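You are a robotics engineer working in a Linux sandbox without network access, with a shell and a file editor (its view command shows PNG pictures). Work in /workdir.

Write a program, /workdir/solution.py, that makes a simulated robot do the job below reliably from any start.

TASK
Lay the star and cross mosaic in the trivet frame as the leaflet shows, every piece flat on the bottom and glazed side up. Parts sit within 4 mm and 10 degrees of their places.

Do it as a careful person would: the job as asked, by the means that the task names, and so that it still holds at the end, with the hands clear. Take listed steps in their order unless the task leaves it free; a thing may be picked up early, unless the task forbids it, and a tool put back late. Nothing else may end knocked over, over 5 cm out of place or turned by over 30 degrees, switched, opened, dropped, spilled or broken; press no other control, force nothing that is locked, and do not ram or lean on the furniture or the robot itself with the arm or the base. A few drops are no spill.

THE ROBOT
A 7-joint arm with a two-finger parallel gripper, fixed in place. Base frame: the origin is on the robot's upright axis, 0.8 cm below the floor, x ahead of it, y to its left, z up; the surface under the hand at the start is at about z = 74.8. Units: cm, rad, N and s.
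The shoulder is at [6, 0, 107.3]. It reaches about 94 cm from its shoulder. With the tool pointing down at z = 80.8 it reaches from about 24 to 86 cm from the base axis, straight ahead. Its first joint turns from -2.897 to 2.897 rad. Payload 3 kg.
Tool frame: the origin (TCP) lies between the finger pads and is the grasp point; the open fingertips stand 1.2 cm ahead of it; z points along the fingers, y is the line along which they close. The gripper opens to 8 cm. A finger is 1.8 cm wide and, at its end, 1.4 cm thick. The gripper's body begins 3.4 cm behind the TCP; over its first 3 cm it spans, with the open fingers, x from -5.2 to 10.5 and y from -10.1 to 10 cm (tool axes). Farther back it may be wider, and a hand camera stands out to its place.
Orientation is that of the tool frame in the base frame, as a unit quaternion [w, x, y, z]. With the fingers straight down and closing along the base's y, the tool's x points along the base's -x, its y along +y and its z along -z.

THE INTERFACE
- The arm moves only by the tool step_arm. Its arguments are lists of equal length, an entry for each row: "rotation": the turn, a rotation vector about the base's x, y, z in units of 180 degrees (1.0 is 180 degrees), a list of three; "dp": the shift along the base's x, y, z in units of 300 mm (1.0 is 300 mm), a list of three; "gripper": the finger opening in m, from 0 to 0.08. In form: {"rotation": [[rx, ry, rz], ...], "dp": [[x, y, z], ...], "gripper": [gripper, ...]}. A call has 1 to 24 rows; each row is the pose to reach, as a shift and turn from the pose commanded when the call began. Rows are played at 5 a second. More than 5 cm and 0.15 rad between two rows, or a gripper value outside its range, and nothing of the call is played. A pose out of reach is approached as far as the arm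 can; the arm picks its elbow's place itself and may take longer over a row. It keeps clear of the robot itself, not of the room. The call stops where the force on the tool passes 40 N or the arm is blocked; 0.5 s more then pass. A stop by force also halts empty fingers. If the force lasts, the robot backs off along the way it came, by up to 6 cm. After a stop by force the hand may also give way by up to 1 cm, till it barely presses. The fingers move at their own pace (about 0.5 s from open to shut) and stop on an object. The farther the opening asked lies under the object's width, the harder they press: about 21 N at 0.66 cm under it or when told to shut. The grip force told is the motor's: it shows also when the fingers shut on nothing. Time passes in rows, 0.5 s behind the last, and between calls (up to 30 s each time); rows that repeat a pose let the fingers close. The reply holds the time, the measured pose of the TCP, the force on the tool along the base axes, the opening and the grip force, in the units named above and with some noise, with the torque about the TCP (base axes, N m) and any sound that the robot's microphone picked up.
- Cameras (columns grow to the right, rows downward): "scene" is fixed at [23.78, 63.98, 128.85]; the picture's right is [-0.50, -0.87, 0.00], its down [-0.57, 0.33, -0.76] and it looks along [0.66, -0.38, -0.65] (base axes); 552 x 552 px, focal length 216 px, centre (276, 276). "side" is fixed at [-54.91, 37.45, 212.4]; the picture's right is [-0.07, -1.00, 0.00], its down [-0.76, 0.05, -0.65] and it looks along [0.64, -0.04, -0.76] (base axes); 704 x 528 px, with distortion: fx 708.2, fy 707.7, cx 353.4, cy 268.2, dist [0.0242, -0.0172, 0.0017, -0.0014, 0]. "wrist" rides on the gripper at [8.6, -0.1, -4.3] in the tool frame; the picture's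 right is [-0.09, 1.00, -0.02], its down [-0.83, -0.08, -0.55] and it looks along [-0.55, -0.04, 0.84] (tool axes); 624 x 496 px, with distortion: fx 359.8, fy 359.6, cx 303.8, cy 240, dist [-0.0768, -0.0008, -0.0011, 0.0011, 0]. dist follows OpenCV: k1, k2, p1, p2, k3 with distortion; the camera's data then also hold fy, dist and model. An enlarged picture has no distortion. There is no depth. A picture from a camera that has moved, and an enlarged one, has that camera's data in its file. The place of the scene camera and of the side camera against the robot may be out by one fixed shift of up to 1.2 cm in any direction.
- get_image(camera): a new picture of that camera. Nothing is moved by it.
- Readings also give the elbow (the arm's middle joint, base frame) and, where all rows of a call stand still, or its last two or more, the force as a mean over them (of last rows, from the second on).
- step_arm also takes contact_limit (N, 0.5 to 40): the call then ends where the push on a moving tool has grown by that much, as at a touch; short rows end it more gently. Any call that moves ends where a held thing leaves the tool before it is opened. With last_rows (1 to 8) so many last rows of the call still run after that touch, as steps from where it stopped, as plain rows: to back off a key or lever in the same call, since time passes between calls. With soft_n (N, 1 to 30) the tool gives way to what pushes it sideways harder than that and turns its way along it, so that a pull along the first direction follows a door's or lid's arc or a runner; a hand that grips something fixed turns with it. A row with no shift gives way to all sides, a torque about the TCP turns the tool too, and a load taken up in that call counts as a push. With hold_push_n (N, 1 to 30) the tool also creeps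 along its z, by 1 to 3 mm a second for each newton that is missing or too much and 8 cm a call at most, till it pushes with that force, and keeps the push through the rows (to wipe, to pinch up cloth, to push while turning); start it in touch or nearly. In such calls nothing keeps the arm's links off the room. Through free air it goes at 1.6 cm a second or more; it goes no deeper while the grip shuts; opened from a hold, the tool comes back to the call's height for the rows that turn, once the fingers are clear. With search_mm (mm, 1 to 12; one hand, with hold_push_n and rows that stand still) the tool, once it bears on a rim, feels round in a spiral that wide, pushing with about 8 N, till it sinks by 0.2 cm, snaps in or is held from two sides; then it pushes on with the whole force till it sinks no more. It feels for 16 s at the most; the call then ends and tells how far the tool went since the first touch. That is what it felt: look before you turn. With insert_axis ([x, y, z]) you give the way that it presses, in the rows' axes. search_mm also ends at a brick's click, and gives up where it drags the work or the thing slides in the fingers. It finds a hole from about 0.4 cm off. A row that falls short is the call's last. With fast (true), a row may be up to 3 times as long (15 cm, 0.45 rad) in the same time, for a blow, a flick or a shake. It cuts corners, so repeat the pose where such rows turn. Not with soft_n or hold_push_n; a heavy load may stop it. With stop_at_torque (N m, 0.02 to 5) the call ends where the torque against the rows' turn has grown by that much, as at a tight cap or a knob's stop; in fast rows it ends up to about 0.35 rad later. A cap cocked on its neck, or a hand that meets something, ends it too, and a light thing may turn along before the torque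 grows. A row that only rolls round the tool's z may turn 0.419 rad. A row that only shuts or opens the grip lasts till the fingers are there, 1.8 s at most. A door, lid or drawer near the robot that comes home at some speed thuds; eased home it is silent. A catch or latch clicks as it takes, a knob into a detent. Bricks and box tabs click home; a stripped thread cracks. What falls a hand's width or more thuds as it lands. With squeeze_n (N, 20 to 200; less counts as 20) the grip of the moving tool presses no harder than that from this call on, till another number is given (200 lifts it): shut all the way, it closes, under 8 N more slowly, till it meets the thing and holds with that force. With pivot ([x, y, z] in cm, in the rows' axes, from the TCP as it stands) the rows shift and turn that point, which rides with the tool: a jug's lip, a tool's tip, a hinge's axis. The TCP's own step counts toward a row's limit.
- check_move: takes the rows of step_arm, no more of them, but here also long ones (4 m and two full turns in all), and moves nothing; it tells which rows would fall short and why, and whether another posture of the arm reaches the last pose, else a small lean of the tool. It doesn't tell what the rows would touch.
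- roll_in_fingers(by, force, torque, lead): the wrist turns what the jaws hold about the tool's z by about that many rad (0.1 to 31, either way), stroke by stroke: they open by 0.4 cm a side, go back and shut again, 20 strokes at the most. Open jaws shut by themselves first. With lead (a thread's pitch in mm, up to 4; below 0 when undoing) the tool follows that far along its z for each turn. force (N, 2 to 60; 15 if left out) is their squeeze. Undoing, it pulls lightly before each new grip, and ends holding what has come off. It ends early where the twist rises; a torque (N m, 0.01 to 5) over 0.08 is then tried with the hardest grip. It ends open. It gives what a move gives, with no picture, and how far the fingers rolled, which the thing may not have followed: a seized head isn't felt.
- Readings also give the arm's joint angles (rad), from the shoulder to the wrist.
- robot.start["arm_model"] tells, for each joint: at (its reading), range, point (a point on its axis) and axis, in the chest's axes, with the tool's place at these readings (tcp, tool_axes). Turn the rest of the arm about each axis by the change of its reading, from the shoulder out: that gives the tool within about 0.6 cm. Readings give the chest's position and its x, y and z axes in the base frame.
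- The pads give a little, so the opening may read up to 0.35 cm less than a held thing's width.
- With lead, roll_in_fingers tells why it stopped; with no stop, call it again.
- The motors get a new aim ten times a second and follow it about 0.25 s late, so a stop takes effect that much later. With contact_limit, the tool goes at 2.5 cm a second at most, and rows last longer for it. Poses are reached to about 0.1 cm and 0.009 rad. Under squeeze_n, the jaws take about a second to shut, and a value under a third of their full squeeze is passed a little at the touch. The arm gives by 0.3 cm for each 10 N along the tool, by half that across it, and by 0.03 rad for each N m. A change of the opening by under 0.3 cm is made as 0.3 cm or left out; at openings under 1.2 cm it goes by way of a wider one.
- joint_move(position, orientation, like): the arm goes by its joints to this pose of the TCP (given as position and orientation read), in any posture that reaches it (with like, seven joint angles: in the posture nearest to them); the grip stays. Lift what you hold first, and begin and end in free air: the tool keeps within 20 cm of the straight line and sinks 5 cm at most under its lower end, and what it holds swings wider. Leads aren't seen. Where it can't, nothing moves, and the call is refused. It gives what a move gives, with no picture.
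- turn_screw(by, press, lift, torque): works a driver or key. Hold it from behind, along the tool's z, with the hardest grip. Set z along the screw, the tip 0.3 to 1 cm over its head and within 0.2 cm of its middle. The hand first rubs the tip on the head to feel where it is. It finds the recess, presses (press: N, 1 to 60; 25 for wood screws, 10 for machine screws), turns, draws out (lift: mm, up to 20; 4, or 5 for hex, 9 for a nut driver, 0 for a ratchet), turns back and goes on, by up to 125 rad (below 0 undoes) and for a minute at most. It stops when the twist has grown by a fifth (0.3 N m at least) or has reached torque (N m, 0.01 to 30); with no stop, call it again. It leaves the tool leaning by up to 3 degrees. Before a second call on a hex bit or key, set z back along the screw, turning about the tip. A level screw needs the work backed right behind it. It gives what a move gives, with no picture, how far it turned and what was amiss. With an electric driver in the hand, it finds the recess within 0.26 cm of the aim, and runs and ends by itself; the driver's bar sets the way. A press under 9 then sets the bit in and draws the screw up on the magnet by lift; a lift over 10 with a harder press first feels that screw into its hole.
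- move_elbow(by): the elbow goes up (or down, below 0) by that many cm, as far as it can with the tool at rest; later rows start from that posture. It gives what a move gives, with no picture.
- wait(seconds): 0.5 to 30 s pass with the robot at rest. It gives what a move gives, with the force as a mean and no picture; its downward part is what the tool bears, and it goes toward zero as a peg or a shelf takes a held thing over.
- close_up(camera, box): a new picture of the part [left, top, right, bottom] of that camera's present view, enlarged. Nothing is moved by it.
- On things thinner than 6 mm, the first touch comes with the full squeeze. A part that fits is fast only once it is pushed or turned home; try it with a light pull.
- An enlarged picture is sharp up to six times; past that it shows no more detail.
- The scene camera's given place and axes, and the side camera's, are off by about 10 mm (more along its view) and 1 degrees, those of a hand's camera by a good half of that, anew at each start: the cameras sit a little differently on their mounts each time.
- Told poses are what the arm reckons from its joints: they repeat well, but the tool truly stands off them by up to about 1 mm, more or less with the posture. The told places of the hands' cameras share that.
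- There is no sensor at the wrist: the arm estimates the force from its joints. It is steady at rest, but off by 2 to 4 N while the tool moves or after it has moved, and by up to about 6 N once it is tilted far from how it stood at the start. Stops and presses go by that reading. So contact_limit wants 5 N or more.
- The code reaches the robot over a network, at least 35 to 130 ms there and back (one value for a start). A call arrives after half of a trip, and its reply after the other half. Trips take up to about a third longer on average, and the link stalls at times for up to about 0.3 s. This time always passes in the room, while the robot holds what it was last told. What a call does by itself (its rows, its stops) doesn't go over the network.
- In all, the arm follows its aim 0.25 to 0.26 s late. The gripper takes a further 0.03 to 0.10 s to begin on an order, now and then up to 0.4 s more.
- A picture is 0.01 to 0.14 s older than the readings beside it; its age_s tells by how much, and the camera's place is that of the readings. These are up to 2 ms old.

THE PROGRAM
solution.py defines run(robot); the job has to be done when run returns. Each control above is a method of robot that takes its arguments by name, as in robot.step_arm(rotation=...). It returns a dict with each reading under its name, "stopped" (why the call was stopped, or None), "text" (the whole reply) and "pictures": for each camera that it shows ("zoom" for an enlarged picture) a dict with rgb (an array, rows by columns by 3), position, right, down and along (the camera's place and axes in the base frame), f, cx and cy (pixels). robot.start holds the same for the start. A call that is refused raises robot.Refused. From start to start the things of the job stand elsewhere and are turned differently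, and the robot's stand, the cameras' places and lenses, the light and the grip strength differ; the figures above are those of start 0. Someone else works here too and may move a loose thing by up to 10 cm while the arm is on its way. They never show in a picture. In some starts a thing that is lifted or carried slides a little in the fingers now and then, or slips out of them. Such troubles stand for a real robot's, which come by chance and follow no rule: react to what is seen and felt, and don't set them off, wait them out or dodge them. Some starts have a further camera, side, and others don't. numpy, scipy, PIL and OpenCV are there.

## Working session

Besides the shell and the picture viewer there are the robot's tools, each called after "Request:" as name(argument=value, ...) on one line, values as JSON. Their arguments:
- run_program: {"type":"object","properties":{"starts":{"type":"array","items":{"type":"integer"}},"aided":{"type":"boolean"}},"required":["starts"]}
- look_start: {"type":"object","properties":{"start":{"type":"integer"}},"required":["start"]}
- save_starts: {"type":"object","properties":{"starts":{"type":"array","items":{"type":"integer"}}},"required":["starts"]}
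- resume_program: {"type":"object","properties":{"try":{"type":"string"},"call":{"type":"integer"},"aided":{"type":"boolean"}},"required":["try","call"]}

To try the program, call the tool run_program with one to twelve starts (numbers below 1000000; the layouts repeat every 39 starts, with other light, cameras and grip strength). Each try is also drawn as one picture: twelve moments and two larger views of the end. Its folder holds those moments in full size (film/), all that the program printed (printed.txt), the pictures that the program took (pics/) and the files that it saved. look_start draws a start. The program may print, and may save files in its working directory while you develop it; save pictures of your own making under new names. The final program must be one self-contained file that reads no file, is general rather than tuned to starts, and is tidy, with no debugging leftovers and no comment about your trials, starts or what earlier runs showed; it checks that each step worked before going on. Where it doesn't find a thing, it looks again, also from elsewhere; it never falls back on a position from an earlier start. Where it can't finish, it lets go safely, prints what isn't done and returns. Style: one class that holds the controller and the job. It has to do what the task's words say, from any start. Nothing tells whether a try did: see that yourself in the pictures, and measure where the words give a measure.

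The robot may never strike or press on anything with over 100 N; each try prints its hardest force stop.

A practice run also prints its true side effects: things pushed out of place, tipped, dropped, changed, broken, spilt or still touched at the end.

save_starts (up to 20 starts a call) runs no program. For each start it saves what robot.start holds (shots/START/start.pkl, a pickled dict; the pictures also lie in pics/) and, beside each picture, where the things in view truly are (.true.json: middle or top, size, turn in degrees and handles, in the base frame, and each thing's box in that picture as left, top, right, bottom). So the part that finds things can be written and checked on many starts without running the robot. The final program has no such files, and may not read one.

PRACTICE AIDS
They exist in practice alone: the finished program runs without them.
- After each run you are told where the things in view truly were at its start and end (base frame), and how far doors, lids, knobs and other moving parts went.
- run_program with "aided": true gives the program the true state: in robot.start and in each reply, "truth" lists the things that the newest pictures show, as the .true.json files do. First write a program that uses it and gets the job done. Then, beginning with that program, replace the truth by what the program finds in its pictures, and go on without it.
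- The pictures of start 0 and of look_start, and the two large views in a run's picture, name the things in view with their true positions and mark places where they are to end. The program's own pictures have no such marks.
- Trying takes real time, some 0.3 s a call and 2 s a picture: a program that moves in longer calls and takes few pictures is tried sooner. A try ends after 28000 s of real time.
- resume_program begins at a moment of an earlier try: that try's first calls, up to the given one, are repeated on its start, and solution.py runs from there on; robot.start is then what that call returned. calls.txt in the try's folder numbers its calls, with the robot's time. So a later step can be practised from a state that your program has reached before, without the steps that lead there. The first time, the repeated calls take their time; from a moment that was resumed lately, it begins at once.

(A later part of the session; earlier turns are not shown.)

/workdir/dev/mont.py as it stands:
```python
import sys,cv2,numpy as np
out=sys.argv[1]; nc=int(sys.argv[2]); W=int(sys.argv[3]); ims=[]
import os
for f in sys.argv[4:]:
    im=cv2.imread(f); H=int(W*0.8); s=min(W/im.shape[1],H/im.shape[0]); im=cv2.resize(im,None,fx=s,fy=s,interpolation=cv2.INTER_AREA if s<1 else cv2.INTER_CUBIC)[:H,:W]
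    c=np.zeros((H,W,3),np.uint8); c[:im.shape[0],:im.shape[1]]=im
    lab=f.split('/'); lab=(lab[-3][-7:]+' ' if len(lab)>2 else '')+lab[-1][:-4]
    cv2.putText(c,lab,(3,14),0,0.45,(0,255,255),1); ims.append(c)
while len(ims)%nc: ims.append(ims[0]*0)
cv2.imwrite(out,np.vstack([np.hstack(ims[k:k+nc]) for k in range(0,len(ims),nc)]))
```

View /workdir/dev/a.png

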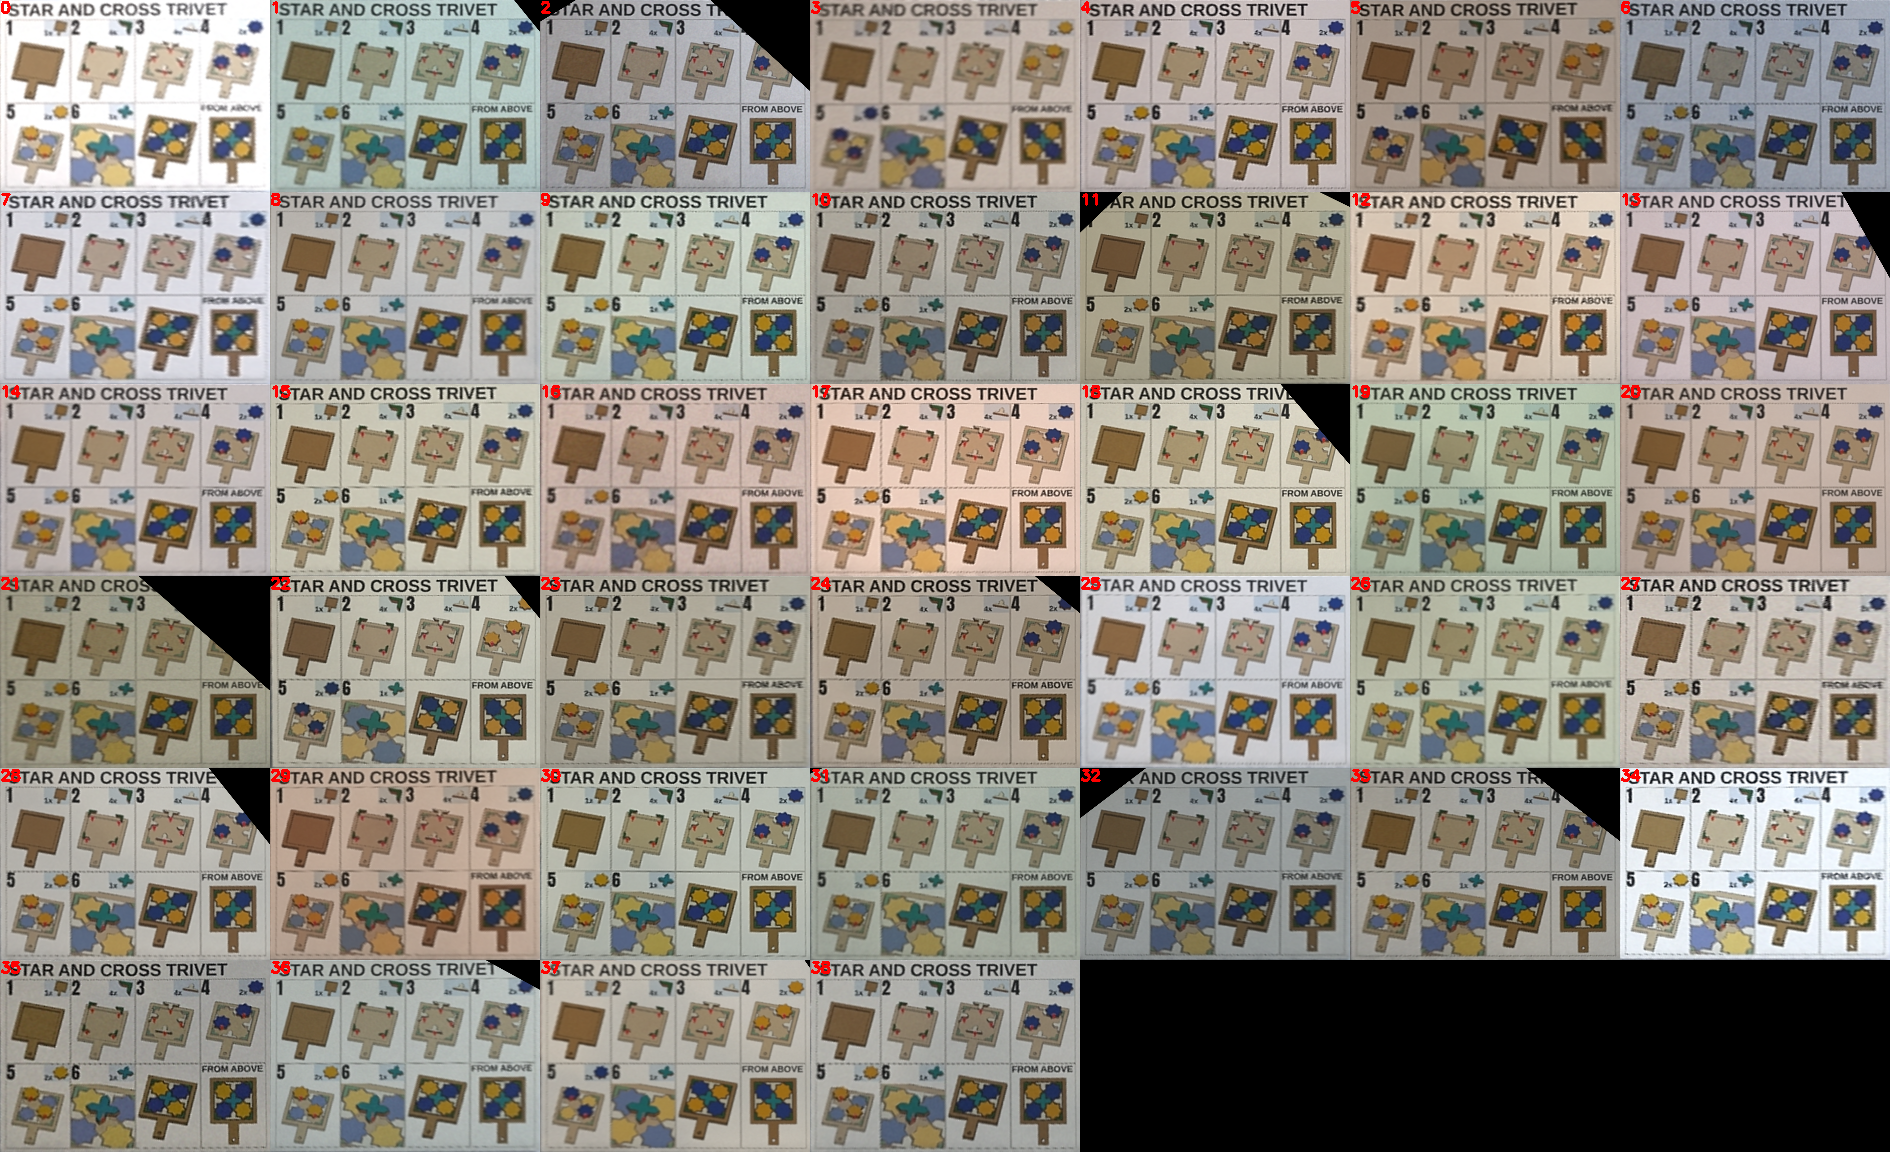

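```bash
cd /workdir && cat > dev/base.py <<'E'
import numpy as np, pickle, cv2, time
from scipy.spatial.transform import Rotation as Rot
def R_of(q): return Rot.from_quat([q[1],q[2],q[3],q[0]])
def ori(yaw,lean=0):
    return Rot.from_euler('z',yaw,degrees=True)*Rot.from_euler('y',180-lean,degrees=True)
class C:
    def __init__(s,robot):
        s.r=robot; s.p=np.array(robot.start['position'],float); s.R=R_of(robot.start['orientation']); s.g=0.08; s.log=[]
    def go(s,p,R=None,g=None,step=4,hold=0,tag='',**kw):
        if g is not None: s.g=g
        if R is None: R=s.R
        p=np.array(p,float)
        while True:
            d=p-s.p; w=(R*s.R.inv()).as_rotvec()
            n=max(1,int(np.ceil(max(np.linalg.norm(d)/step,np.linalg.norm(w)/0.13))))
            m=min(n,20); ks=list(range(m))+([m-1]*hold if m==n else [])
            out=s.r.step_arm(rotation=[(w*(k+1)/n/np.pi).tolist() for k in ks],dp=[(d*(k+1)/n/30).tolist() for k in ks],gripper=[s.g]*len(ks),**kw)
            s.p=s.p+d*m/n; s.R=Rot.from_rotvec(w*m/n)*s.R
            if out['stopped']: break
            if m==n: break
        print(tag,'t',out['time_s'],s.p.round(2),out['position'],'rot err',(R_of(out['orientation'])*s.R.inv()).as_rotvec().round(3),'F',out['force'],'gap',out['finger_gap'],out['grip_force'],out['stopped'],{k:v for k,v in out.items() if k not in ['stopped', 'text', 'time_s', 'position', 'orientation', 'force', 'mean force', 'wrist_torque', 'finger_gap', 'grip_force', 'joint angles', 'elbow', "joints allow a turn about the tool's z of", 'chest position', 'chest axes', 'truth', 'pictures']})
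        if out['stopped']:
            s.p=np.array(out['position'],float)
        s.out=out
        return out
    def pic(s,tag='',box=None):
        o=s.r.get_image(camera='wrist') if box is None else s.r.close_up(camera='wrist',box=[int(b) for b in box])
        o['tag']=tag; o['arm']=s.out; s.log.append(o); return o
    def zoom(s,tag,P,half):
        w=s.r.start['pictures']['wrist']; R0=R_of(s.r.start['orientation'])
        Q=R0.apply(s.R.inv().apply(np.array(P)-s.p))+s.r.start['position']-w['position']
        z=Q@w['along']; u=w['cx']+w['f']*Q@w['right']/z; v=w['cy']+w['f']*Q@w['down']/z; h=half*w['f']/z
        return s.pic(tag,[max(0,u-1.25*h),max(0,v-h),min(624,u+1.25*h),min(496,v+h)])
E
cat dev/base.py > solution.py; cat >> solution.py <<'E'
def run(robot):
    c=C(robot)
    def look(P,yaw,lean,d,tag,half):
        R=ori(yaw,lean); cam=np.array([8.6,0,-4.3]); al=np.array([-0.55,0,0.84])
        c.go(np.array(P)-R.apply(cam+d*al),R,hold=2); o=c.pic(tag); c.zoom(tag,P,half); return o
    F=np.array([57.5,26.3,75.6])+3.45*np.array([np.cos(np.radians(61)),np.sin(np.radians(61)),0])
    o=look(F,61,-33,24,'frame',9); print(o['text'],list(o))
    look(F,16,0,24,'frame',9)
    look(F,106,0,24,'frame',9)
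    look(F,-60,0,24,'frame',9)
    for n,P in dict(corner=[65.6,1.9,75.4],edge=[46.8,18.9,75.4],star=[43.3,48.3,75.4],cross=[73.5,18.3,75.4]).items():
        c.go(c.p+[0,0,6])
        look(P,20,-33,20,n,3.6); look(P,20,0,20,n,3.6)
    c.go([55,20,88],ori(61),0.0)
    ex=np.array([np.cos(np.radians(-29)),np.sin(np.radians(-29)),0])
    for n,P in dict(table=np.array([57,14,0.]),floor=F,rim=F+6.95*ex,star=np.array([43.3,48.3,0.])).items():
        c.go([P[0],P[1],79]); 
        o=c.go([P[0],P[1],75.2],step=0.19,contact_limit=6,tag=n); 
        if n=='table': print(o['text'])
        o=robot.wait(seconds=0.5); print(o['position'],o['force'])
        for k in range(3): c.go(c.p+[0,0,0.07],hold=2)
        c.go([P[0],P[1],80])
    pickle.dump(c.log,open('log.pkl','wb'))
E
```

```text
(no output)
```

Request:
run_program(starts=[0], aided=true)

```text
start 0: the program ran to its end; ended at 81 s after 70 calls; force stops 1, the hardest at 40 N; side effects: none; picture: runs/004_start0/film.png
truly, at the start (base frame, cm): trivet frame middle [57.5, 26.3, 75.6], turned -29.0 degrees; corner piece middle [35.5, 34.4, 75.4], turned -23.0 degrees; edge piece middle [46.5, 63.6, 75.4], turned 100.0 degrees; star piece middle [27.9, 42.4, 75.4], turned 152.0 degrees; corner piece middle [71.1, 42.0, 75.4], turned 16.0 degrees; edge piece middle [67.1, 11.6, 75.4], turned -110.0 degrees; star piece middle [40.8, 31.4, 75.4], turned -47.0 degrees; corner piece middle [65.6, 1.9, 75.4], turned -161.0 degrees; edge piece middle [73.1, 7.6, 75.4], turned -27.0 degrees; star piece middle [56.5, 45.8, 75.4], turned -3.0 degrees; corner piece middle [75.2, -7.2, 75.4], turned -164.0 degrees; edge piece middle [46.8, 18.9, 75.4], turned -106.0 degrees; star piece middle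 [43.3, 48.3, 75.4], turned 153.0 degrees; cross piece middle [73.5, 18.3, 75.4], turned -155.0 degrees
truly, at the end (base frame, cm): trivet frame middle [57.5, 26.3, 75.6], turned -29.0 degrees; corner piece middle [35.5, 34.4, 75.4], turned -23.0 degrees; edge piece middle [46.5, 63.6, 75.4], turned 100.0 degrees; star piece middle [27.9, 42.4, 75.4], turned 152.0 degrees; corner piece middle [71.1, 42.0, 75.4], turned 16.0 degrees; edge piece middle [67.1, 11.6, 75.4], turned -110.0 degrees; star piece middle [40.8, 31.4, 75.4], turned -47.0 degrees; corner piece middle [65.6, 1.9, 75.4], turned -161.0 degrees; edge piece middle [73.1, 7.6, 75.4], turned -27.0 degrees; star piece middle [56.5, 45.8, 75.4], turned -3.0 degrees; edge piece middle [46.8, 18.9, 75.4], turned -106.0 degrees; star piece middle [43.3, 48.3, 75.4], turned 153.0 degrees; cross piece middle [73.5, 18.3, 75.4], turned -155.0 degrees; thumb nut middle [11.3, 64.6, 75.5], turned -27.0 degrees; number five tile middle [7.1, 52.3, 79.8], turned -49.0 degrees; leaflet middle [81.1, 52.5, 88.4], turned -41.0 degrees
rr [ 0.088 -0.043 -0.   ] F [-0.1, 1.2, 1.3] gap 0.0 15.7 None {}
rim t 64.9 [65.25 25.95 75.2 ] [65.33, 25.96, 77.81] rot err [ 0.086 -0.047 -0.002] F [-1.2, -0.9, 1.7] gap 0.0 0.0 stopped in row 8: the force on the tool passed its limit at 40 N (the readings are from after the stop); the commanded pose is now the measured one {'stops so far': '1, the hardest at 40 N', 'stopped in row 8': 'the force on the tool passed its limit at 40 N (the readings are from after the stop); the commanded pose is now the measured one'}
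[65.3, 25.99, 77.7] [-1.4, -2.0, 2.9]
 t 67.1 [65.33 25.96 77.88] [65.32, 25.97, 77.83] rot err [ 0.087 -0.046 -0.002] F [-0.5, -1.4, 1.3] gap 0.0 0.1 None {'stops so far': '1, the hardest at 40 N'}
 t 68.3 [65.33 25.96 77.95] [65.32, 25.97, 77.83] rot err [ 0.087 -0.046 -0.002] F [-0.6, -1.4, 1.3] gap 0.0 0.0 None {'stops so far': '1, the hardest at 40 N'}
 t 69.5 [65.33 25.96 78.02] [65.3, 25.98, 77.9] rot err [ 0.087 -0.046 -0.002] F [-0.3, -1.6, 0.8] gap 0.0 0.0 None {'stops so far': '1, the hardest at 40 N'}
 t 70.2 [65.25 25.95 80.  ] [65.26, 25.91, 79.93] rot err [ 0.087 -0.046 -0.002] F [0.3, 0.7, -0.1] gap 0.0 0.1 None {'stops so far': '1, the hardest at 40 N'}
 t 72.4 [43.3 48.3 79. ] [43.31, 48.28, 78.87] rot err [ 0.084 -0.048 -0.005] F [0.1, 0.6, 0.4] gap 0.0 0.1 None {'stops so far': '1, the hardest at 40 N'}
star t 75.2 [43.3 48.3 75.2] [43.32, 48.36, 77.31] rot err [ 0.086 -0.047 -0.002] F [0.8, -1.0, 0.6] gap 0.0 0.0 stopped in row 11: the force on the tool changed by as much as was asked; the commanded pose now lies on the row's line, as far along as the tool got {'stops so far': '1, the hardest at 40 N', 'stopped in row 11': "the force on the tool changed by as much as was asked; the commanded pose now lies on the row's line, as far along as the tool got"}
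[43.29, 48.25, 77.32] [1.0, -0.7, 0.3]
 t 77.4 [43.32 48.36 77.38] [43.29, 48.26, 77.32] rot err [ 0.088 -0.048 -0.002] F [1.1, -0.8, 0.2] gap 0.0 0.0 None {'stops so far': '1, the hardest at 40 N'}
 t 78.6 [43.32 48.36 77.45] [43.28, 48.27, 77.43] rot err [ 0.088 -0.048 -0.002] F [1.0, -0.7, 0.0] gap 0.0 0.1 None {'stops so far': '1, the hardest at 40 N'}
 t 79.8 [43.32 48.36 77.52] [43.25, 48.27, 77.52] rot err [ 0.088 -0.048 -0.002] F [1.1, -0.7, -0.6] gap 0.0 0.0 None {'stops so far': '1, the hardest at 40 N'}
 t 80.5 [43.3 48.3 80. ] [43.27, 48.21, 79.96] rot err [ 0.086 -0.047 -0.002] F [-0.1, -0.6, 0.4] gap 0.0 0.0 None {'stops so far': '1, the hardest at 40 N'}
```

```bash
cd /workdir; D=$(ls -d runs/* | tail -1); echo $D; cat $D/printed.txt; python3 dev/mont.py dev/a.png 3 624 $D/pics/*zoom.png
```

```text
runs/004_start0
 t 3.0 [61.49 33.5  91.41] [61.55, 33.54, 91.45] rot err [-0.001 -0.003 -0.001] F [-1.5, -1.6, 0.6] gap 8.01 0.0 None {}
taken ['stopped', 'text', 'taken', 'truth', 'pictures', 'tag', 'arm']
 t 5.7 [54.75 28.05 91.46] [54.75, 28.01, 91.44] rot err [-0.     0.    -0.002] F [-1.1, 0.2, 0.5] gap 8.01 0.0 None {}
 t 9.3 [60.44 24.9  91.46] [60.45, 24.91, 91.46] rot err [-0.     0.003  0.   ] F [-1.6, -0.6, 1.5] gap 8.01 0.1 None {}
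 t 15.7 [56.87 33.3  91.46] [56.85, 33.32, 91.44] rot err [0.    0.    0.002] F [-0.1, 0.1, 1.6] gap 8.01 0.2 None {}
 t 16.7 [56.87 33.3  97.46] [56.8, 33.32, 97.51] rot err [ 0.002 -0.001  0.002] F [-0.1, 0.4, 0.4] gap 8.01 0.1 None {}
 t 20.1 [70.11  3.54 87.19] [70.1, 3.53, 87.22] rot err [ 0.     0.001 -0.001] F [-0.5, 0.1, 0.8] gap 8.01 0.2 None {}
 t 22.1 [63.34  1.08 87.9 ] [63.29, 1.12, 87.92] rot err [ 0.    -0.002  0.001] F [0.5, 0.4, -0.4] gap 8.01 0.1 None {}
 t 23.2 [63.34  1.08 93.9 ] [63.31, 1.09, 93.92] rot err [ 0.002 -0.002  0.003] F [-0.2, 1.5, -0.9] gap 8.01 0.1 None {}
 t 25.4 [51.31 20.54 87.19] [51.23, 20.64, 87.22] rot err [-0.003  0.002  0.002] F [-1.2, 0.2, 0.6] gap 8.01 0.2 None {}
 t 27.4 [44.54 18.08 87.9 ] [44.5, 18.1, 87.96] rot err [-0.002 -0.     0.001] F [-0.2, -0.5, 0.7] gap 8.01 0.2 None {}
 t 28.5 [44.54 18.08 93.9 ] [44.5, 18.15, 93.94] rot err [-0.     0.     0.001] F [-0.5, 0.4, 0.6] gap 8.01 0.0 None {}
 t 31.3 [47.81 49.94 87.19] [47.76, 49.94, 87.14] rot err [ 0.002 -0.005  0.001] F [-1.6, -1.0, 1.6] gap 8.01 0.0 None {}
 t 33.4 [41.04 47.48 87.9 ] [41.01, 47.53, 87.92] rot err [ 0.001  0.004 -0.001] F [-1.3, 0.2, -0.4] gap 8.01 0.1 None {}
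 t 34.4 [41.04 47.48 93.9 ] [41.05, 47.49, 93.96] rot err [ 0.001  0.004 -0.001] F [-1.3, 0.5, -0.2] gap 8.01 0.1 None {}
 t 37.4 [78.01 19.94 87.19] [71.62, 24.38, 88.29] rot err [ 0.037 -0.092 -0.003] F [0.4, -0.1, 1.1] gap 8.01 0.1 None {'out of reach, approached as far as the arm can': 'row 11 (row 11: the arm is stretched; short by 4.0 cm and 0.052 rad)'}
 t 39.6 [71.24 17.48 87.9 ] [64.86, 21.97, 89.04] rot err [ 0.032 -0.092  0.001] F [-0.8, -0.6, -0.5] gap 8.01 0.1 None {}
 t 41.5 [55. 20. 88.] [48.61, 24.51, 89.12] rot err [ 0.087 -0.046 -0.002] F [-0.7, -0.2, 0.2] gap 0.0 15.5 None {}
 t 42.7 [57. 14. 79.] [50.58, 18.49, 80.09] rot err [ 0.089 -0.045 -0.   ] F [0.5, 0.1, -1.5] gap 0.0 15.7 None {}
table t 46.4 [57.  14.  75.2] [50.64, 18.45, 77.53] rot err [ 0.088 -0.048 -0.002] F [-0.4, -0.6, 0.9] gap 0.0 16.2 stopped in row 16: the force on the tool changed by as much as was asked; the commanded pose now lies on the row's line, as far along as the tool got {'stopped in row 16': "the force on the tool changed by as much as was asked; the commanded pose now lies on the row's line, as far along as the tool got"}
time_s: 46.4
position: [50.64, 18.45, 77.53]
orientation: [0.043, -0.506, 0.861, 0.026]
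force: [-0.4, -0.6, 0.9]
wrist_torque: [-0.03, -0.06, -0.01]
finger_gap: 0.0
grip_force: 16.2
joint angles: [0.168, 0.433, 0.187, 2.468, -0.066, 0.175, -0.665]
elbow: [26.09, 4.9, 132.61]
joints allow a turn about the tool's z of: [3.491, -3.84]
chest position: [0.01, 0.01, 107.29]
chest axes: [[1.0, 0.0, 0.0], [0.0, 1.0, 0.0], [0.0, 0.0, 1.0]]
stopped in row 16: the force on the tool changed by as much as was asked; the commanded pose now lies on the row's line, as far along as the tool got
[50.64, 18.45, 77.53] [-0.1, -0.3, 0.8]
 t 48.6 [50.64 18.45 77.6 ] [50.66, 18.47, 77.63] rot err [ 0.088 -0.048 -0.002] F [-0.2, -0.1, 0.8] gap 0.0 15.6 None {}
 t 49.7 [50.64 18.45 77.67] [50.65, 18.5, 77.69] rot err [ 0.088 -0.048 -0.002] F [-0.2, -0.2, 0.7] gap 0.0 15.6 None {}
 t 50.9 [50.64 18.45 77.74] [50.64, 18.49, 77.72] rot err [ 0.088 -0.048 -0.002] F [-0.4, -0.5, -0.2] gap 0.0 15.9 None {}
 t 52.0 [57. 14. 80.] [57.0, 14.05, 79.97] rot err [ 0.089 -0.045 -0.002] F [-1.7, 1.1, -0.1] gap 0.0 15.7 None {}
 t 53.4 [59.17 29.32 79.  ] [59.16, 29.38, 78.98] rot err [ 0.085 -0.045 -0.002] F [-1.5, -0.2, 0.1] gap 0.0 15.6 None {}
floor t 56.6 [59.17 29.32 75.2 ] [59.12, 29.35, 76.94] rot err [ 0.087 -0.046 -0.002] F [-0.7, -0.6, 0.9] gap 0.0 16.0 stopped in row 13: the force on the tool changed by as much as was asked; the commanded pose now lies on the row's line, as far along as the tool got {'stopped in row 13': "the force on the tool changed by as much as was asked; the commanded pose now lies on the row's line, as far along as the tool got"}
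[59.12, 29.35, 76.94] [-0.8, -0.6, 0.8]
 t 58.8 [59.12 29.35 77.01] [59.12, 29.35, 76.94] rot err [ 0.087 -0.046 -0.002] F [-0.8, -0.6, 0.7] gap 0.0 14.7 None {}
 t 59.9 [59.12 29.35 77.08] [59.14, 29.36, 77.02] rot err [ 0.087 -0.046 -0.002] F [-0.8, -0.5, 0.6] gap 0.0 15.6 None {}
 t 61.1 [59.12 29.35 77.15] [59.16, 29.38, 77.12] rot err [ 0.087 -0.046 -0.002] F [-0.9, -0.4, 0.4] gap 0.0 15.6 None {}
 t 61.9 [59.17 29.32 80.  ] [59.22, 29.32, 79.93] rot err [ 0.087 -0.046 -0.002] F [-0.8, 0.0, 1.8] gap 0.0 15.5 None {}
 t 62.8 [65.25 25.95 79.  ] [65.26, 26.04, 78.94] rot err [ 0.088 -0.043 -0.   ] F [-0.1, 1.2, 1.3] gap 0.0 15.7 None {}
rim t 64.9 [65.25 25.95 75.2 ] [65.33, 25.96, 77.81] rot err [ 0.086 -0.047 -0.002] F [-1.2, -0.9, 1.7] gap 0.0 0.0 stopped in row 8: the force on the tool passed its limit at 40 N (the readings are from after the stop); the commanded pose is now the measured one {'stops so far': '1, the hardest at 40 N', 'stopped in row 8': 'the force on the tool passed its limit at 40 N (the readings are from after the stop); the commanded pose is now the measured one'}
[65.3, 25.99, 77.7] [-1.4, -2.0, 2.9]
 t 67.1 [65.33 25.96 77.88] [65.32, 25.97, 77.83] rot err [ 0.087 -0.046 -0.002] F [-0.5, -1.4, 1.3] gap 0.0 0.1 None {'stops so far': '1, the hardest at 40 N'}
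 t 68.3 [65.33 25.96 77.95] [65.32, 25.97, 77.83] rot err [ 0.087 -0.046 -0.002] F [-0.6, -1.4, 1.3] gap 0.0 0.0 None {'stops so far': '1, the hardest at 40 N'}
 t 69.5 [65.33 25.96 78.02] [65.3, 25.98, 77.9] rot err [ 0.087 -0.046 -0.002] F [-0.3, -1.6, 0.8] gap 0.0 0.0 None {'stops so far': '1, the hardest at 40 N'}
 t 70.2 [65.25 25.95 80.  ] [65.26, 25.91, 79.93] rot err [ 0.087 -0.046 -0.002] F [0.3, 0.7, -0.1] gap 0.0 0.1 None {'stops so far': '1, the hardest at 40 N'}
 t 72.4 [43.3 48.3 79. ] [43.31, 48.28, 78.87] rot err [ 0.084 -0.048 -0.005] F [0.1, 0.6, 0.4] gap 0.0 0.1 None {'stops so far': '1, the hardest at 40 N'}
star t 75.2 [43.3 48.3 75.2] [43.32, 48.36, 77.31] rot err [ 0.086 -0.047 -0.002] F [0.8, -1.0, 0.6] gap 0.0 0.0 stopped in row 11: the force on the tool changed by as much as was asked; the commanded pose now lies on the row's line, as far along as the tool got {'stops so far': '1, the hardest at 40 N', 'stopped in row 11': "the force on the tool changed by as much as was asked; the commanded pose now lies on the row's line, as far along as the tool got"}
[43.29, 48.25, 77.32] [1.0, -0.7, 0.3]
 t 77.4 [43.32 48.36 77.38] [43.29, 48.26, 77.32] rot err [ 0.088 -0.048 -0.002] F [1.1, -0.8, 0.2] gap 0.0 0.0 None {'stops so far': '1, the hardest at 40 N'}
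 t 78.6 [43.32 48.36 77.45] [43.28, 48.27, 77.43] rot err [ 0.088 -0.048 -0.002] F [1.0, -0.7, 0.0] gap 0.0 0.1 None {'stops so far': '1, the hardest at 40 N'}
 t 79.8 [43.32 48.36 77.52] [43.25, 48.27, 77.52] rot err [ 0.088 -0.048 -0.002] F [1.1, -0.7, -0.6] gap 0.0 0.0 None {'stops so far': '1, the hardest at 40 N'}
 t 80.5 [43.3 48.3 80. ] [43.27, 48.21, 79.96] rot err [ 0.086 -0.047 -0.002] F [-0.1, -0.6, 0.4] gap 0.0 0.0 None {'stops so far': '1, the hardest at 40 N'}
```

View /workdir/dev/a.png

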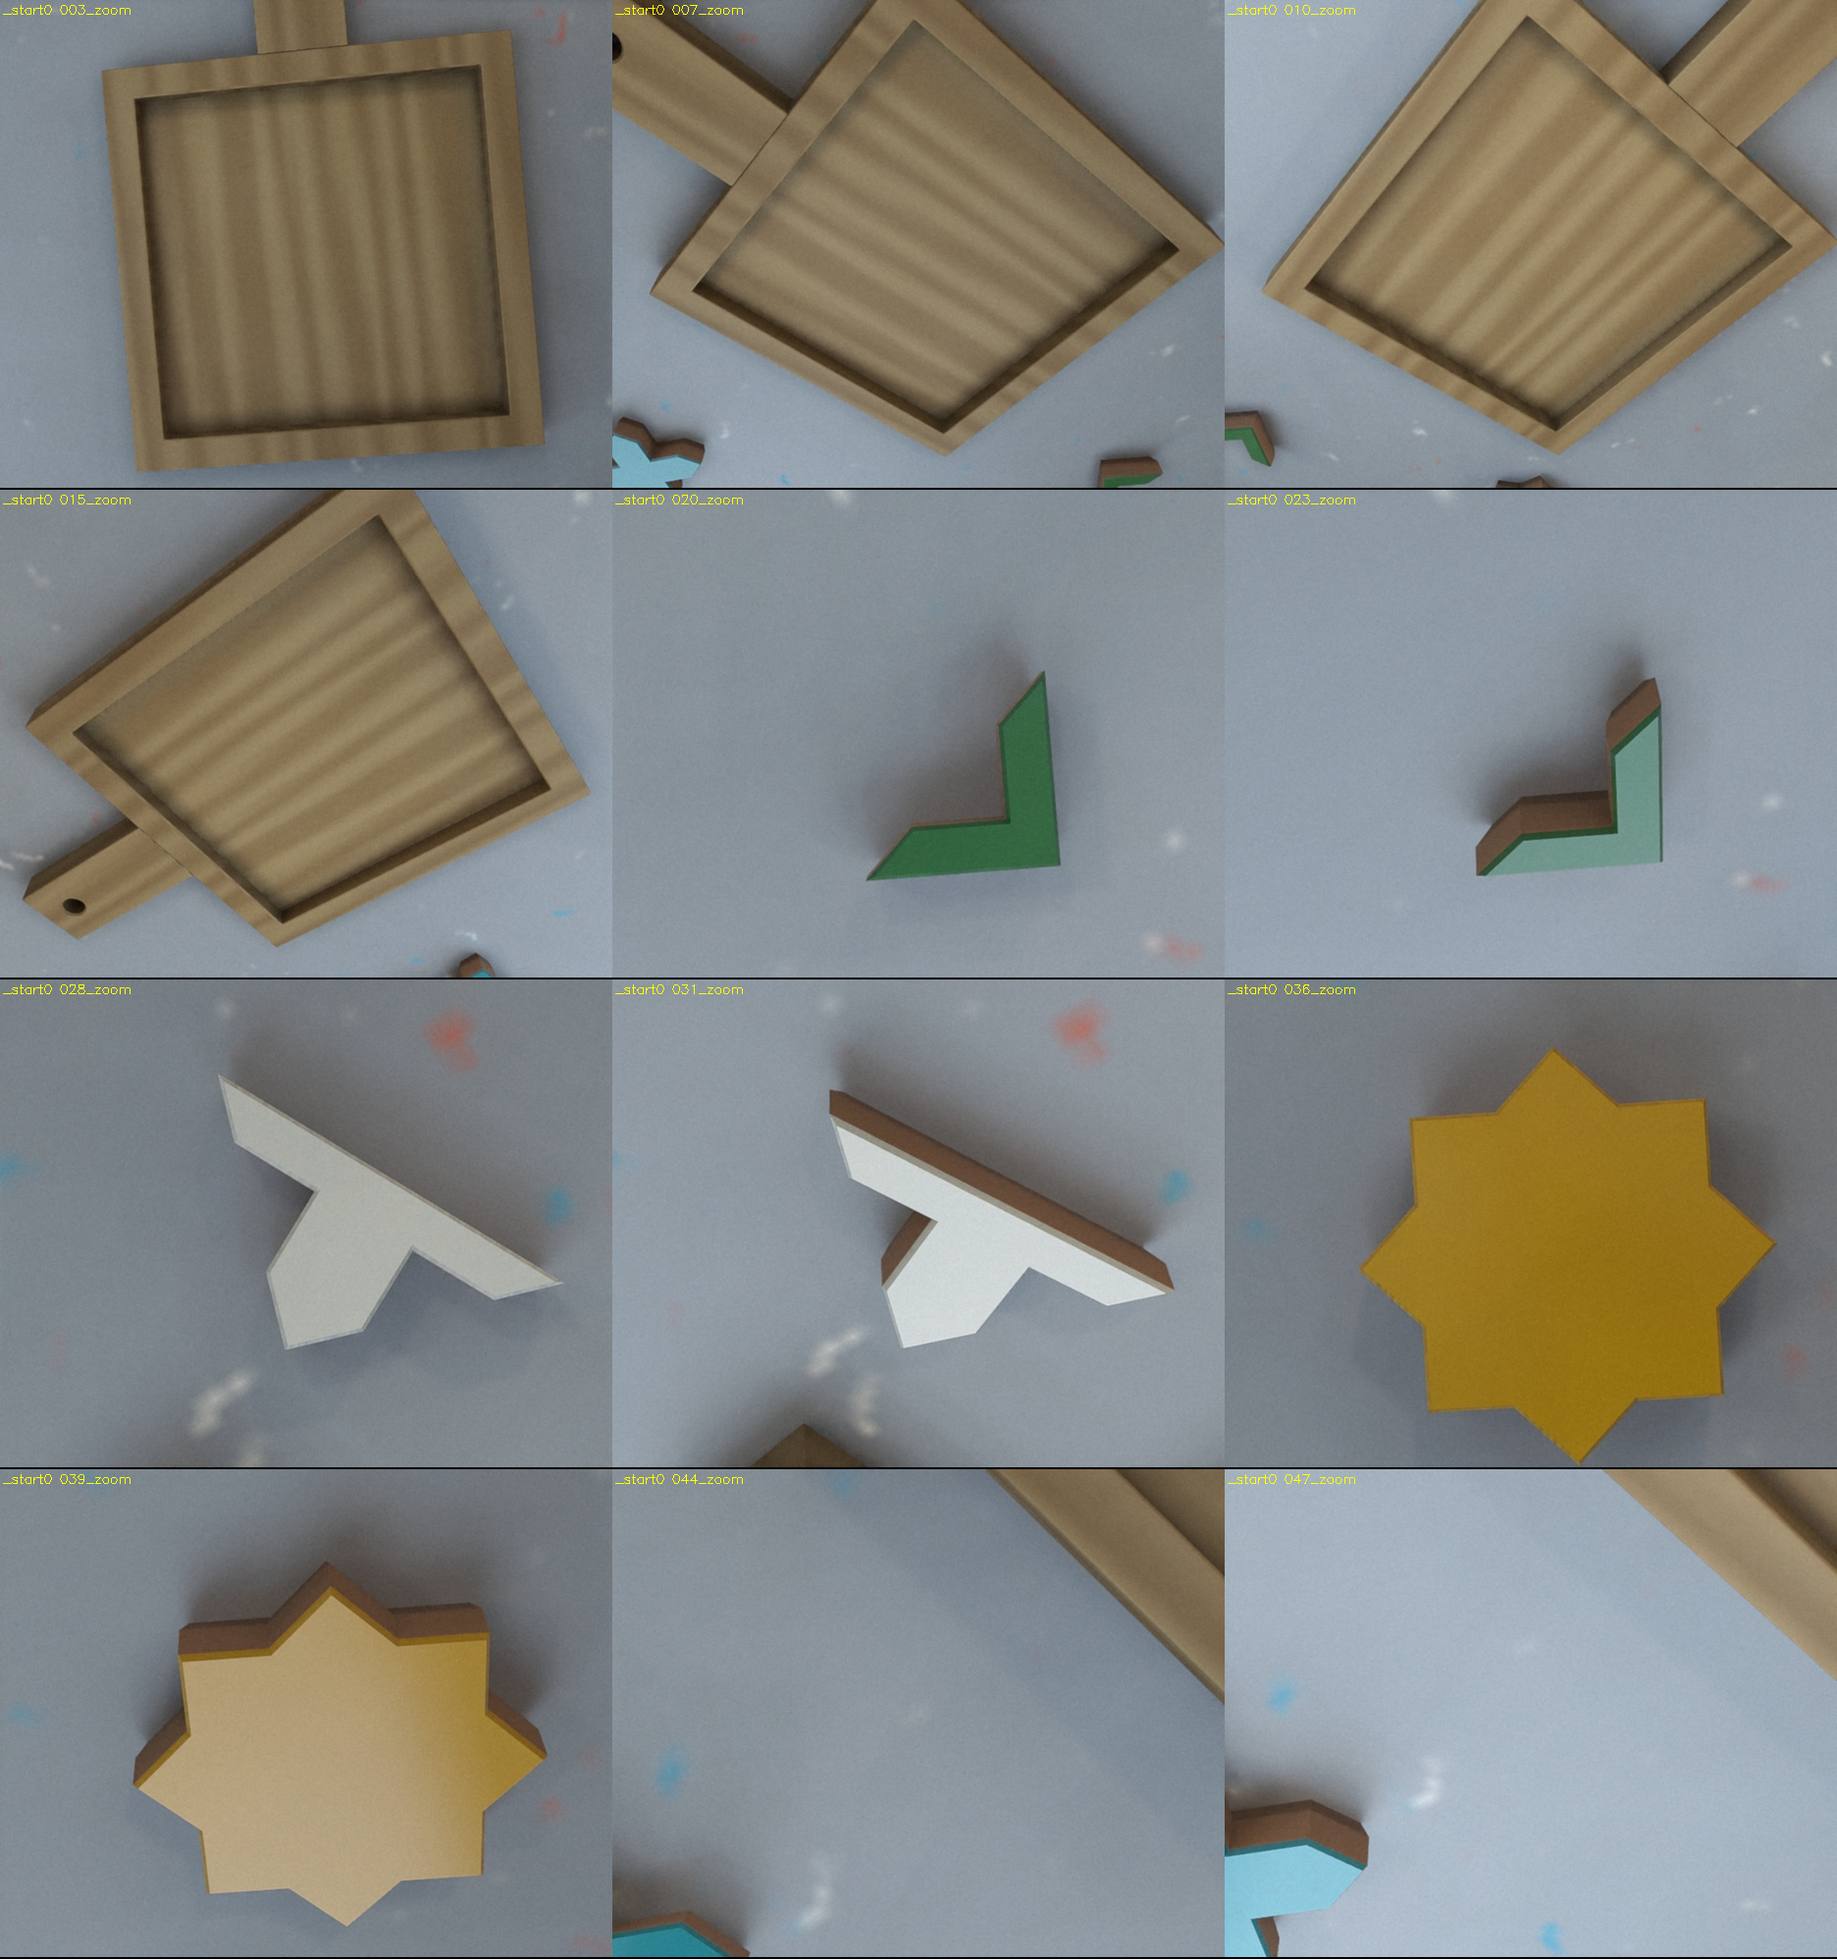

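```bash
cd /workdir && cat dev/base.py > solution.py; cat >> solution.py <<'E'
def run(robot):
    c=C(robot)
    rng=np.random.default_rng(0)
    def step(d,w=(0,0,0),n=1,hold=0,**kw):
        ks=[(k+1)/n for k in range(n)]+[1]*hold
        return robot.step_arm(rotation=[(np.array(w)*k/np.pi).tolist() for k in ks],dp=[(np.array(d)*k/30).tolist() for k in ks],gripper=[c.g]*len(ks),**kw)
    def err(o,T): return ((np.array(o['position'])-T)*10).round(1).tolist(),(1000*(R_of(o['orientation'])*c.R.inv()).as_rotvec()).round(0).tolist()
    for k in range(6):
        T=np.array([59,29,84.])+rng.uniform(-5,5,3)*[1,1,0]
        o=c.go(T,ori(rng.uniform(-40,140)),hold=1)
        print(' arrive',err(o,T))
        if k<2:
            for j in range(3): o=robot.wait(seconds=1); print(' wait',err(o,T))
        for j in range(4):
            e=T-np.array(o['position']); o=step(e); c.p=c.p+e; print(' corr',err(o,T),'cmd',((c.p-T)*10).round(1))
        for j in range(4):
            d=np.array([0,0,-0.5]); T=T+d; o=step(d,n=3); c.p=c.p+d; print(' down',err(o,T),o['force'])
        for j in range(4):
            d=np.array([0,0,-0.3]); T=T+d; d=T-np.array(o['position']); o=step(d,n=2); c.p=c.p+d; print(' down+corr',err(o,T),'cmd',((c.p-T)*10).round(1))
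    c.go([57,14,79],ori(20),0.0)
    F=np.array([57.5,26.3,75.6])+3.45*np.array([np.cos(np.radians(61)),np.sin(np.radians(61)),0])
    for P,z,st in [([57,14],76.5,0.05),([57,14],76.5,0.1),(F,77.3,0.05)]:
        c.go([P[0],P[1],79]); c.go([P[0],P[1],z]); 
        o=c.go([P[0],P[1],z-1],step=st,contact_limit=5,tag='touch'); 
        c.go([P[0],P[1],79])
    c.go([57,14,79],g=0.04); c.go([57,14,76.3])
    for k in range(12): c.go(c.p-[0,0,0.05],hold=1)
    c.go([57,14,80])
E
```

```text
(no output)
```

Request:
run_program(starts=[0], aided=true)

```text
start 0: the program ran to its end; ended at 128 s after 112 calls; force stops 0; side effects: none; picture: runs/005_start0/film.png
truly, at the start (base frame, cm): trivet frame middle [57.5, 26.3, 75.6], turned -29.0 degrees; corner piece middle [35.5, 34.4, 75.4], turned -23.0 degrees; edge piece middle [46.5, 63.6, 75.4], turned 100.0 degrees; star piece middle [27.9, 42.4, 75.4], turned 152.0 degrees; corner piece middle [71.1, 42.0, 75.4], turned 16.0 degrees; edge piece middle [67.1, 11.6, 75.4], turned -110.0 degrees; star piece middle [40.8, 31.4, 75.4], turned -47.0 degrees; corner piece middle [65.6, 1.9, 75.4], turned -161.0 degrees; edge piece middle [73.1, 7.6, 75.4], turned -27.0 degrees; star piece middle [56.5, 45.8, 75.4], turned -3.0 degrees; corner piece middle [75.2, -7.2, 75.4], turned -164.0 degrees; edge piece middle [46.8, 18.9, 75.4], turned -106.0 degrees; star piece middle [43.3, 48.3, 75.4], turned 153.0 degrees; cross piece middle [73.5, 18.3, 75.4], turned -155.0 degrees
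truly, at the end (base frame, cm): trivet frame middle [57.5, 26.3, 75.6], turned -29.0 degrees; corner piece middle [35.5, 34.4, 75.4], turned -23.0 degrees; edge piece middle [46.5, 63.6, 75.4], turned 100.0 degrees; star piece middle [27.9, 42.4, 75.4], turned 152.0 degrees; corner piece middle [71.1, 42.0, 75.4], turned 16.0 degrees; edge piece middle [67.1, 11.6, 75.4], turned -110.0 degrees; star piece middle [40.8, 31.4, 75.4], turned -47.0 degrees; corner piece middle [65.6, 1.9, 75.4], turned -161.0 degrees; edge piece middle [73.1, 7.6, 75.4], turned -27.0 degrees; star piece middle [56.5, 45.8, 75.4], turned -3.0 degrees; edge piece middle [46.8, 18.9, 75.4], turned -106.0 degrees; star piece middle [43.3, 48.3, 75.4], turned 153.0 degrees; cross piece middle [73.5, 18.3, 75.4], turned -155.0 degrees; leaflet middle [81.1, 52.5, 88.4], turned -41.0 degrees
 0.001] F [-0.5, 0.1, 0.9] gap 0.0 16.0 None {}
 t 109.5 [59.17 29.32 77.3 ] [59.17, 29.34, 77.34] rot err [-0.     0.     0.003] F [-0.2, 0.2, 1.1] gap 0.0 15.2 None {}
touch t 112.9 [59.17 29.32 76.3 ] [59.12, 29.31, 76.85] rot err [-0.     0.     0.003] F [-0.4, -0.5, 0.1] gap 0.0 16.2 stopped in row 14: the force on the tool changed by as much as was asked; the commanded pose now lies on the row's line, as far along as the tool got {'stopped in row 14': "the force on the tool changed by as much as was asked; the commanded pose now lies on the row's line, as far along as the tool got"}
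 t 113.7 [59.17 29.32 79.  ] [59.18, 29.24, 78.96] rot err [-0.     0.     0.001] F [-1.1, 1.0, -0.3] gap 0.0 16.3 None {}
 t 115.0 [57. 14. 79.] [57.03, 14.01, 78.97] rot err [ 0.004 -0.001  0.003] F [0.4, -0.4, -0.1] gap 4.0 0.0 None {}
 t 115.8 [57.  14.  76.3] [56.98, 13.98, 76.33] rot err [-0.     0.     0.001] F [0.4, -0.1, 1.0] gap 4.0 0.0 None {}
 t 116.7 [57.   14.   76.25] [57.02, 14.06, 76.23] rot err [-0.     0.     0.001] F [0.2, -0.7, 1.2] gap 4.0 0.1 None {}
 t 117.7 [57.  14.  76.2] [57.02, 14.06, 76.23] rot err [-0.     0.     0.001] F [0.2, -0.6, 1.1] gap 4.0 0.0 None {}
 t 118.6 [57.   14.   76.15] [57.01, 14.06, 76.12] rot err [-0.     0.     0.001] F [0.1, -0.5, 1.2] gap 4.0 0.0 None {}
 t 119.6 [57.  14.  76.1] [57.01, 14.06, 76.13] rot err [-0.     0.     0.001] F [0.1, -0.5, 1.3] gap 4.0 0.1 None {}
 t 120.5 [57.   14.   76.05] [57.0, 14.06, 76.07] rot err [-0.     0.     0.001] F [-0.5, -0.4, 2.5] gap 4.0 0.0 None {}
 t 121.5 [57. 14. 76.] [57.0, 14.06, 76.07] rot err [-0.     0.     0.001] F [-0.4, -0.4, 2.8] gap 4.0 0.1 None {}
 t 122.5 [57.   14.   75.95] [57.0, 14.06, 76.07] rot err [-0.     0.     0.001] F [-0.8, -0.4, 4.1] gap 4.0 0.0 None {}
 t 123.4 [57.  14.  75.9] [57.0, 14.06, 76.07] rot err [-0.     0.     0.001] F [-1.7, -0.7, 6.6] gap 4.0 0.1 None {}
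 t 124.4 [57.   14.   75.85] [57.0, 14.06, 76.07] rot err [-0.     0.     0.001] F [-1.8, -0.7, 6.6] gap 4.0 0.1 None {}
 t 125.3 [57.  14.  75.8] [57.0, 14.06, 76.07] rot err [-0.     0.     0.001] F [-2.7, -0.8, 9.0] gap 4.0 0.0 None {}
 t 126.3 [57.   14.   75.75] [57.0, 14.06, 76.07] rot err [-0.     0.     0.001] F [-2.7, -1.0, 8.9] gap 4.0 0.1 None {}
 t 127.2 [57.  14.  75.7] [57.0, 14.06, 76.07] rot err [-0.     0.     0.001] F [-3.6, -1.2, 11.4] gap 4.0 0.0 None {}
 t 128.2 [57. 14. 80.] [57.02, 13.96, 80.0] rot err [ 0.    -0.002  0.001] F [-1.1, 0.7, -0.6] gap 4.0 0.0 None {}
```

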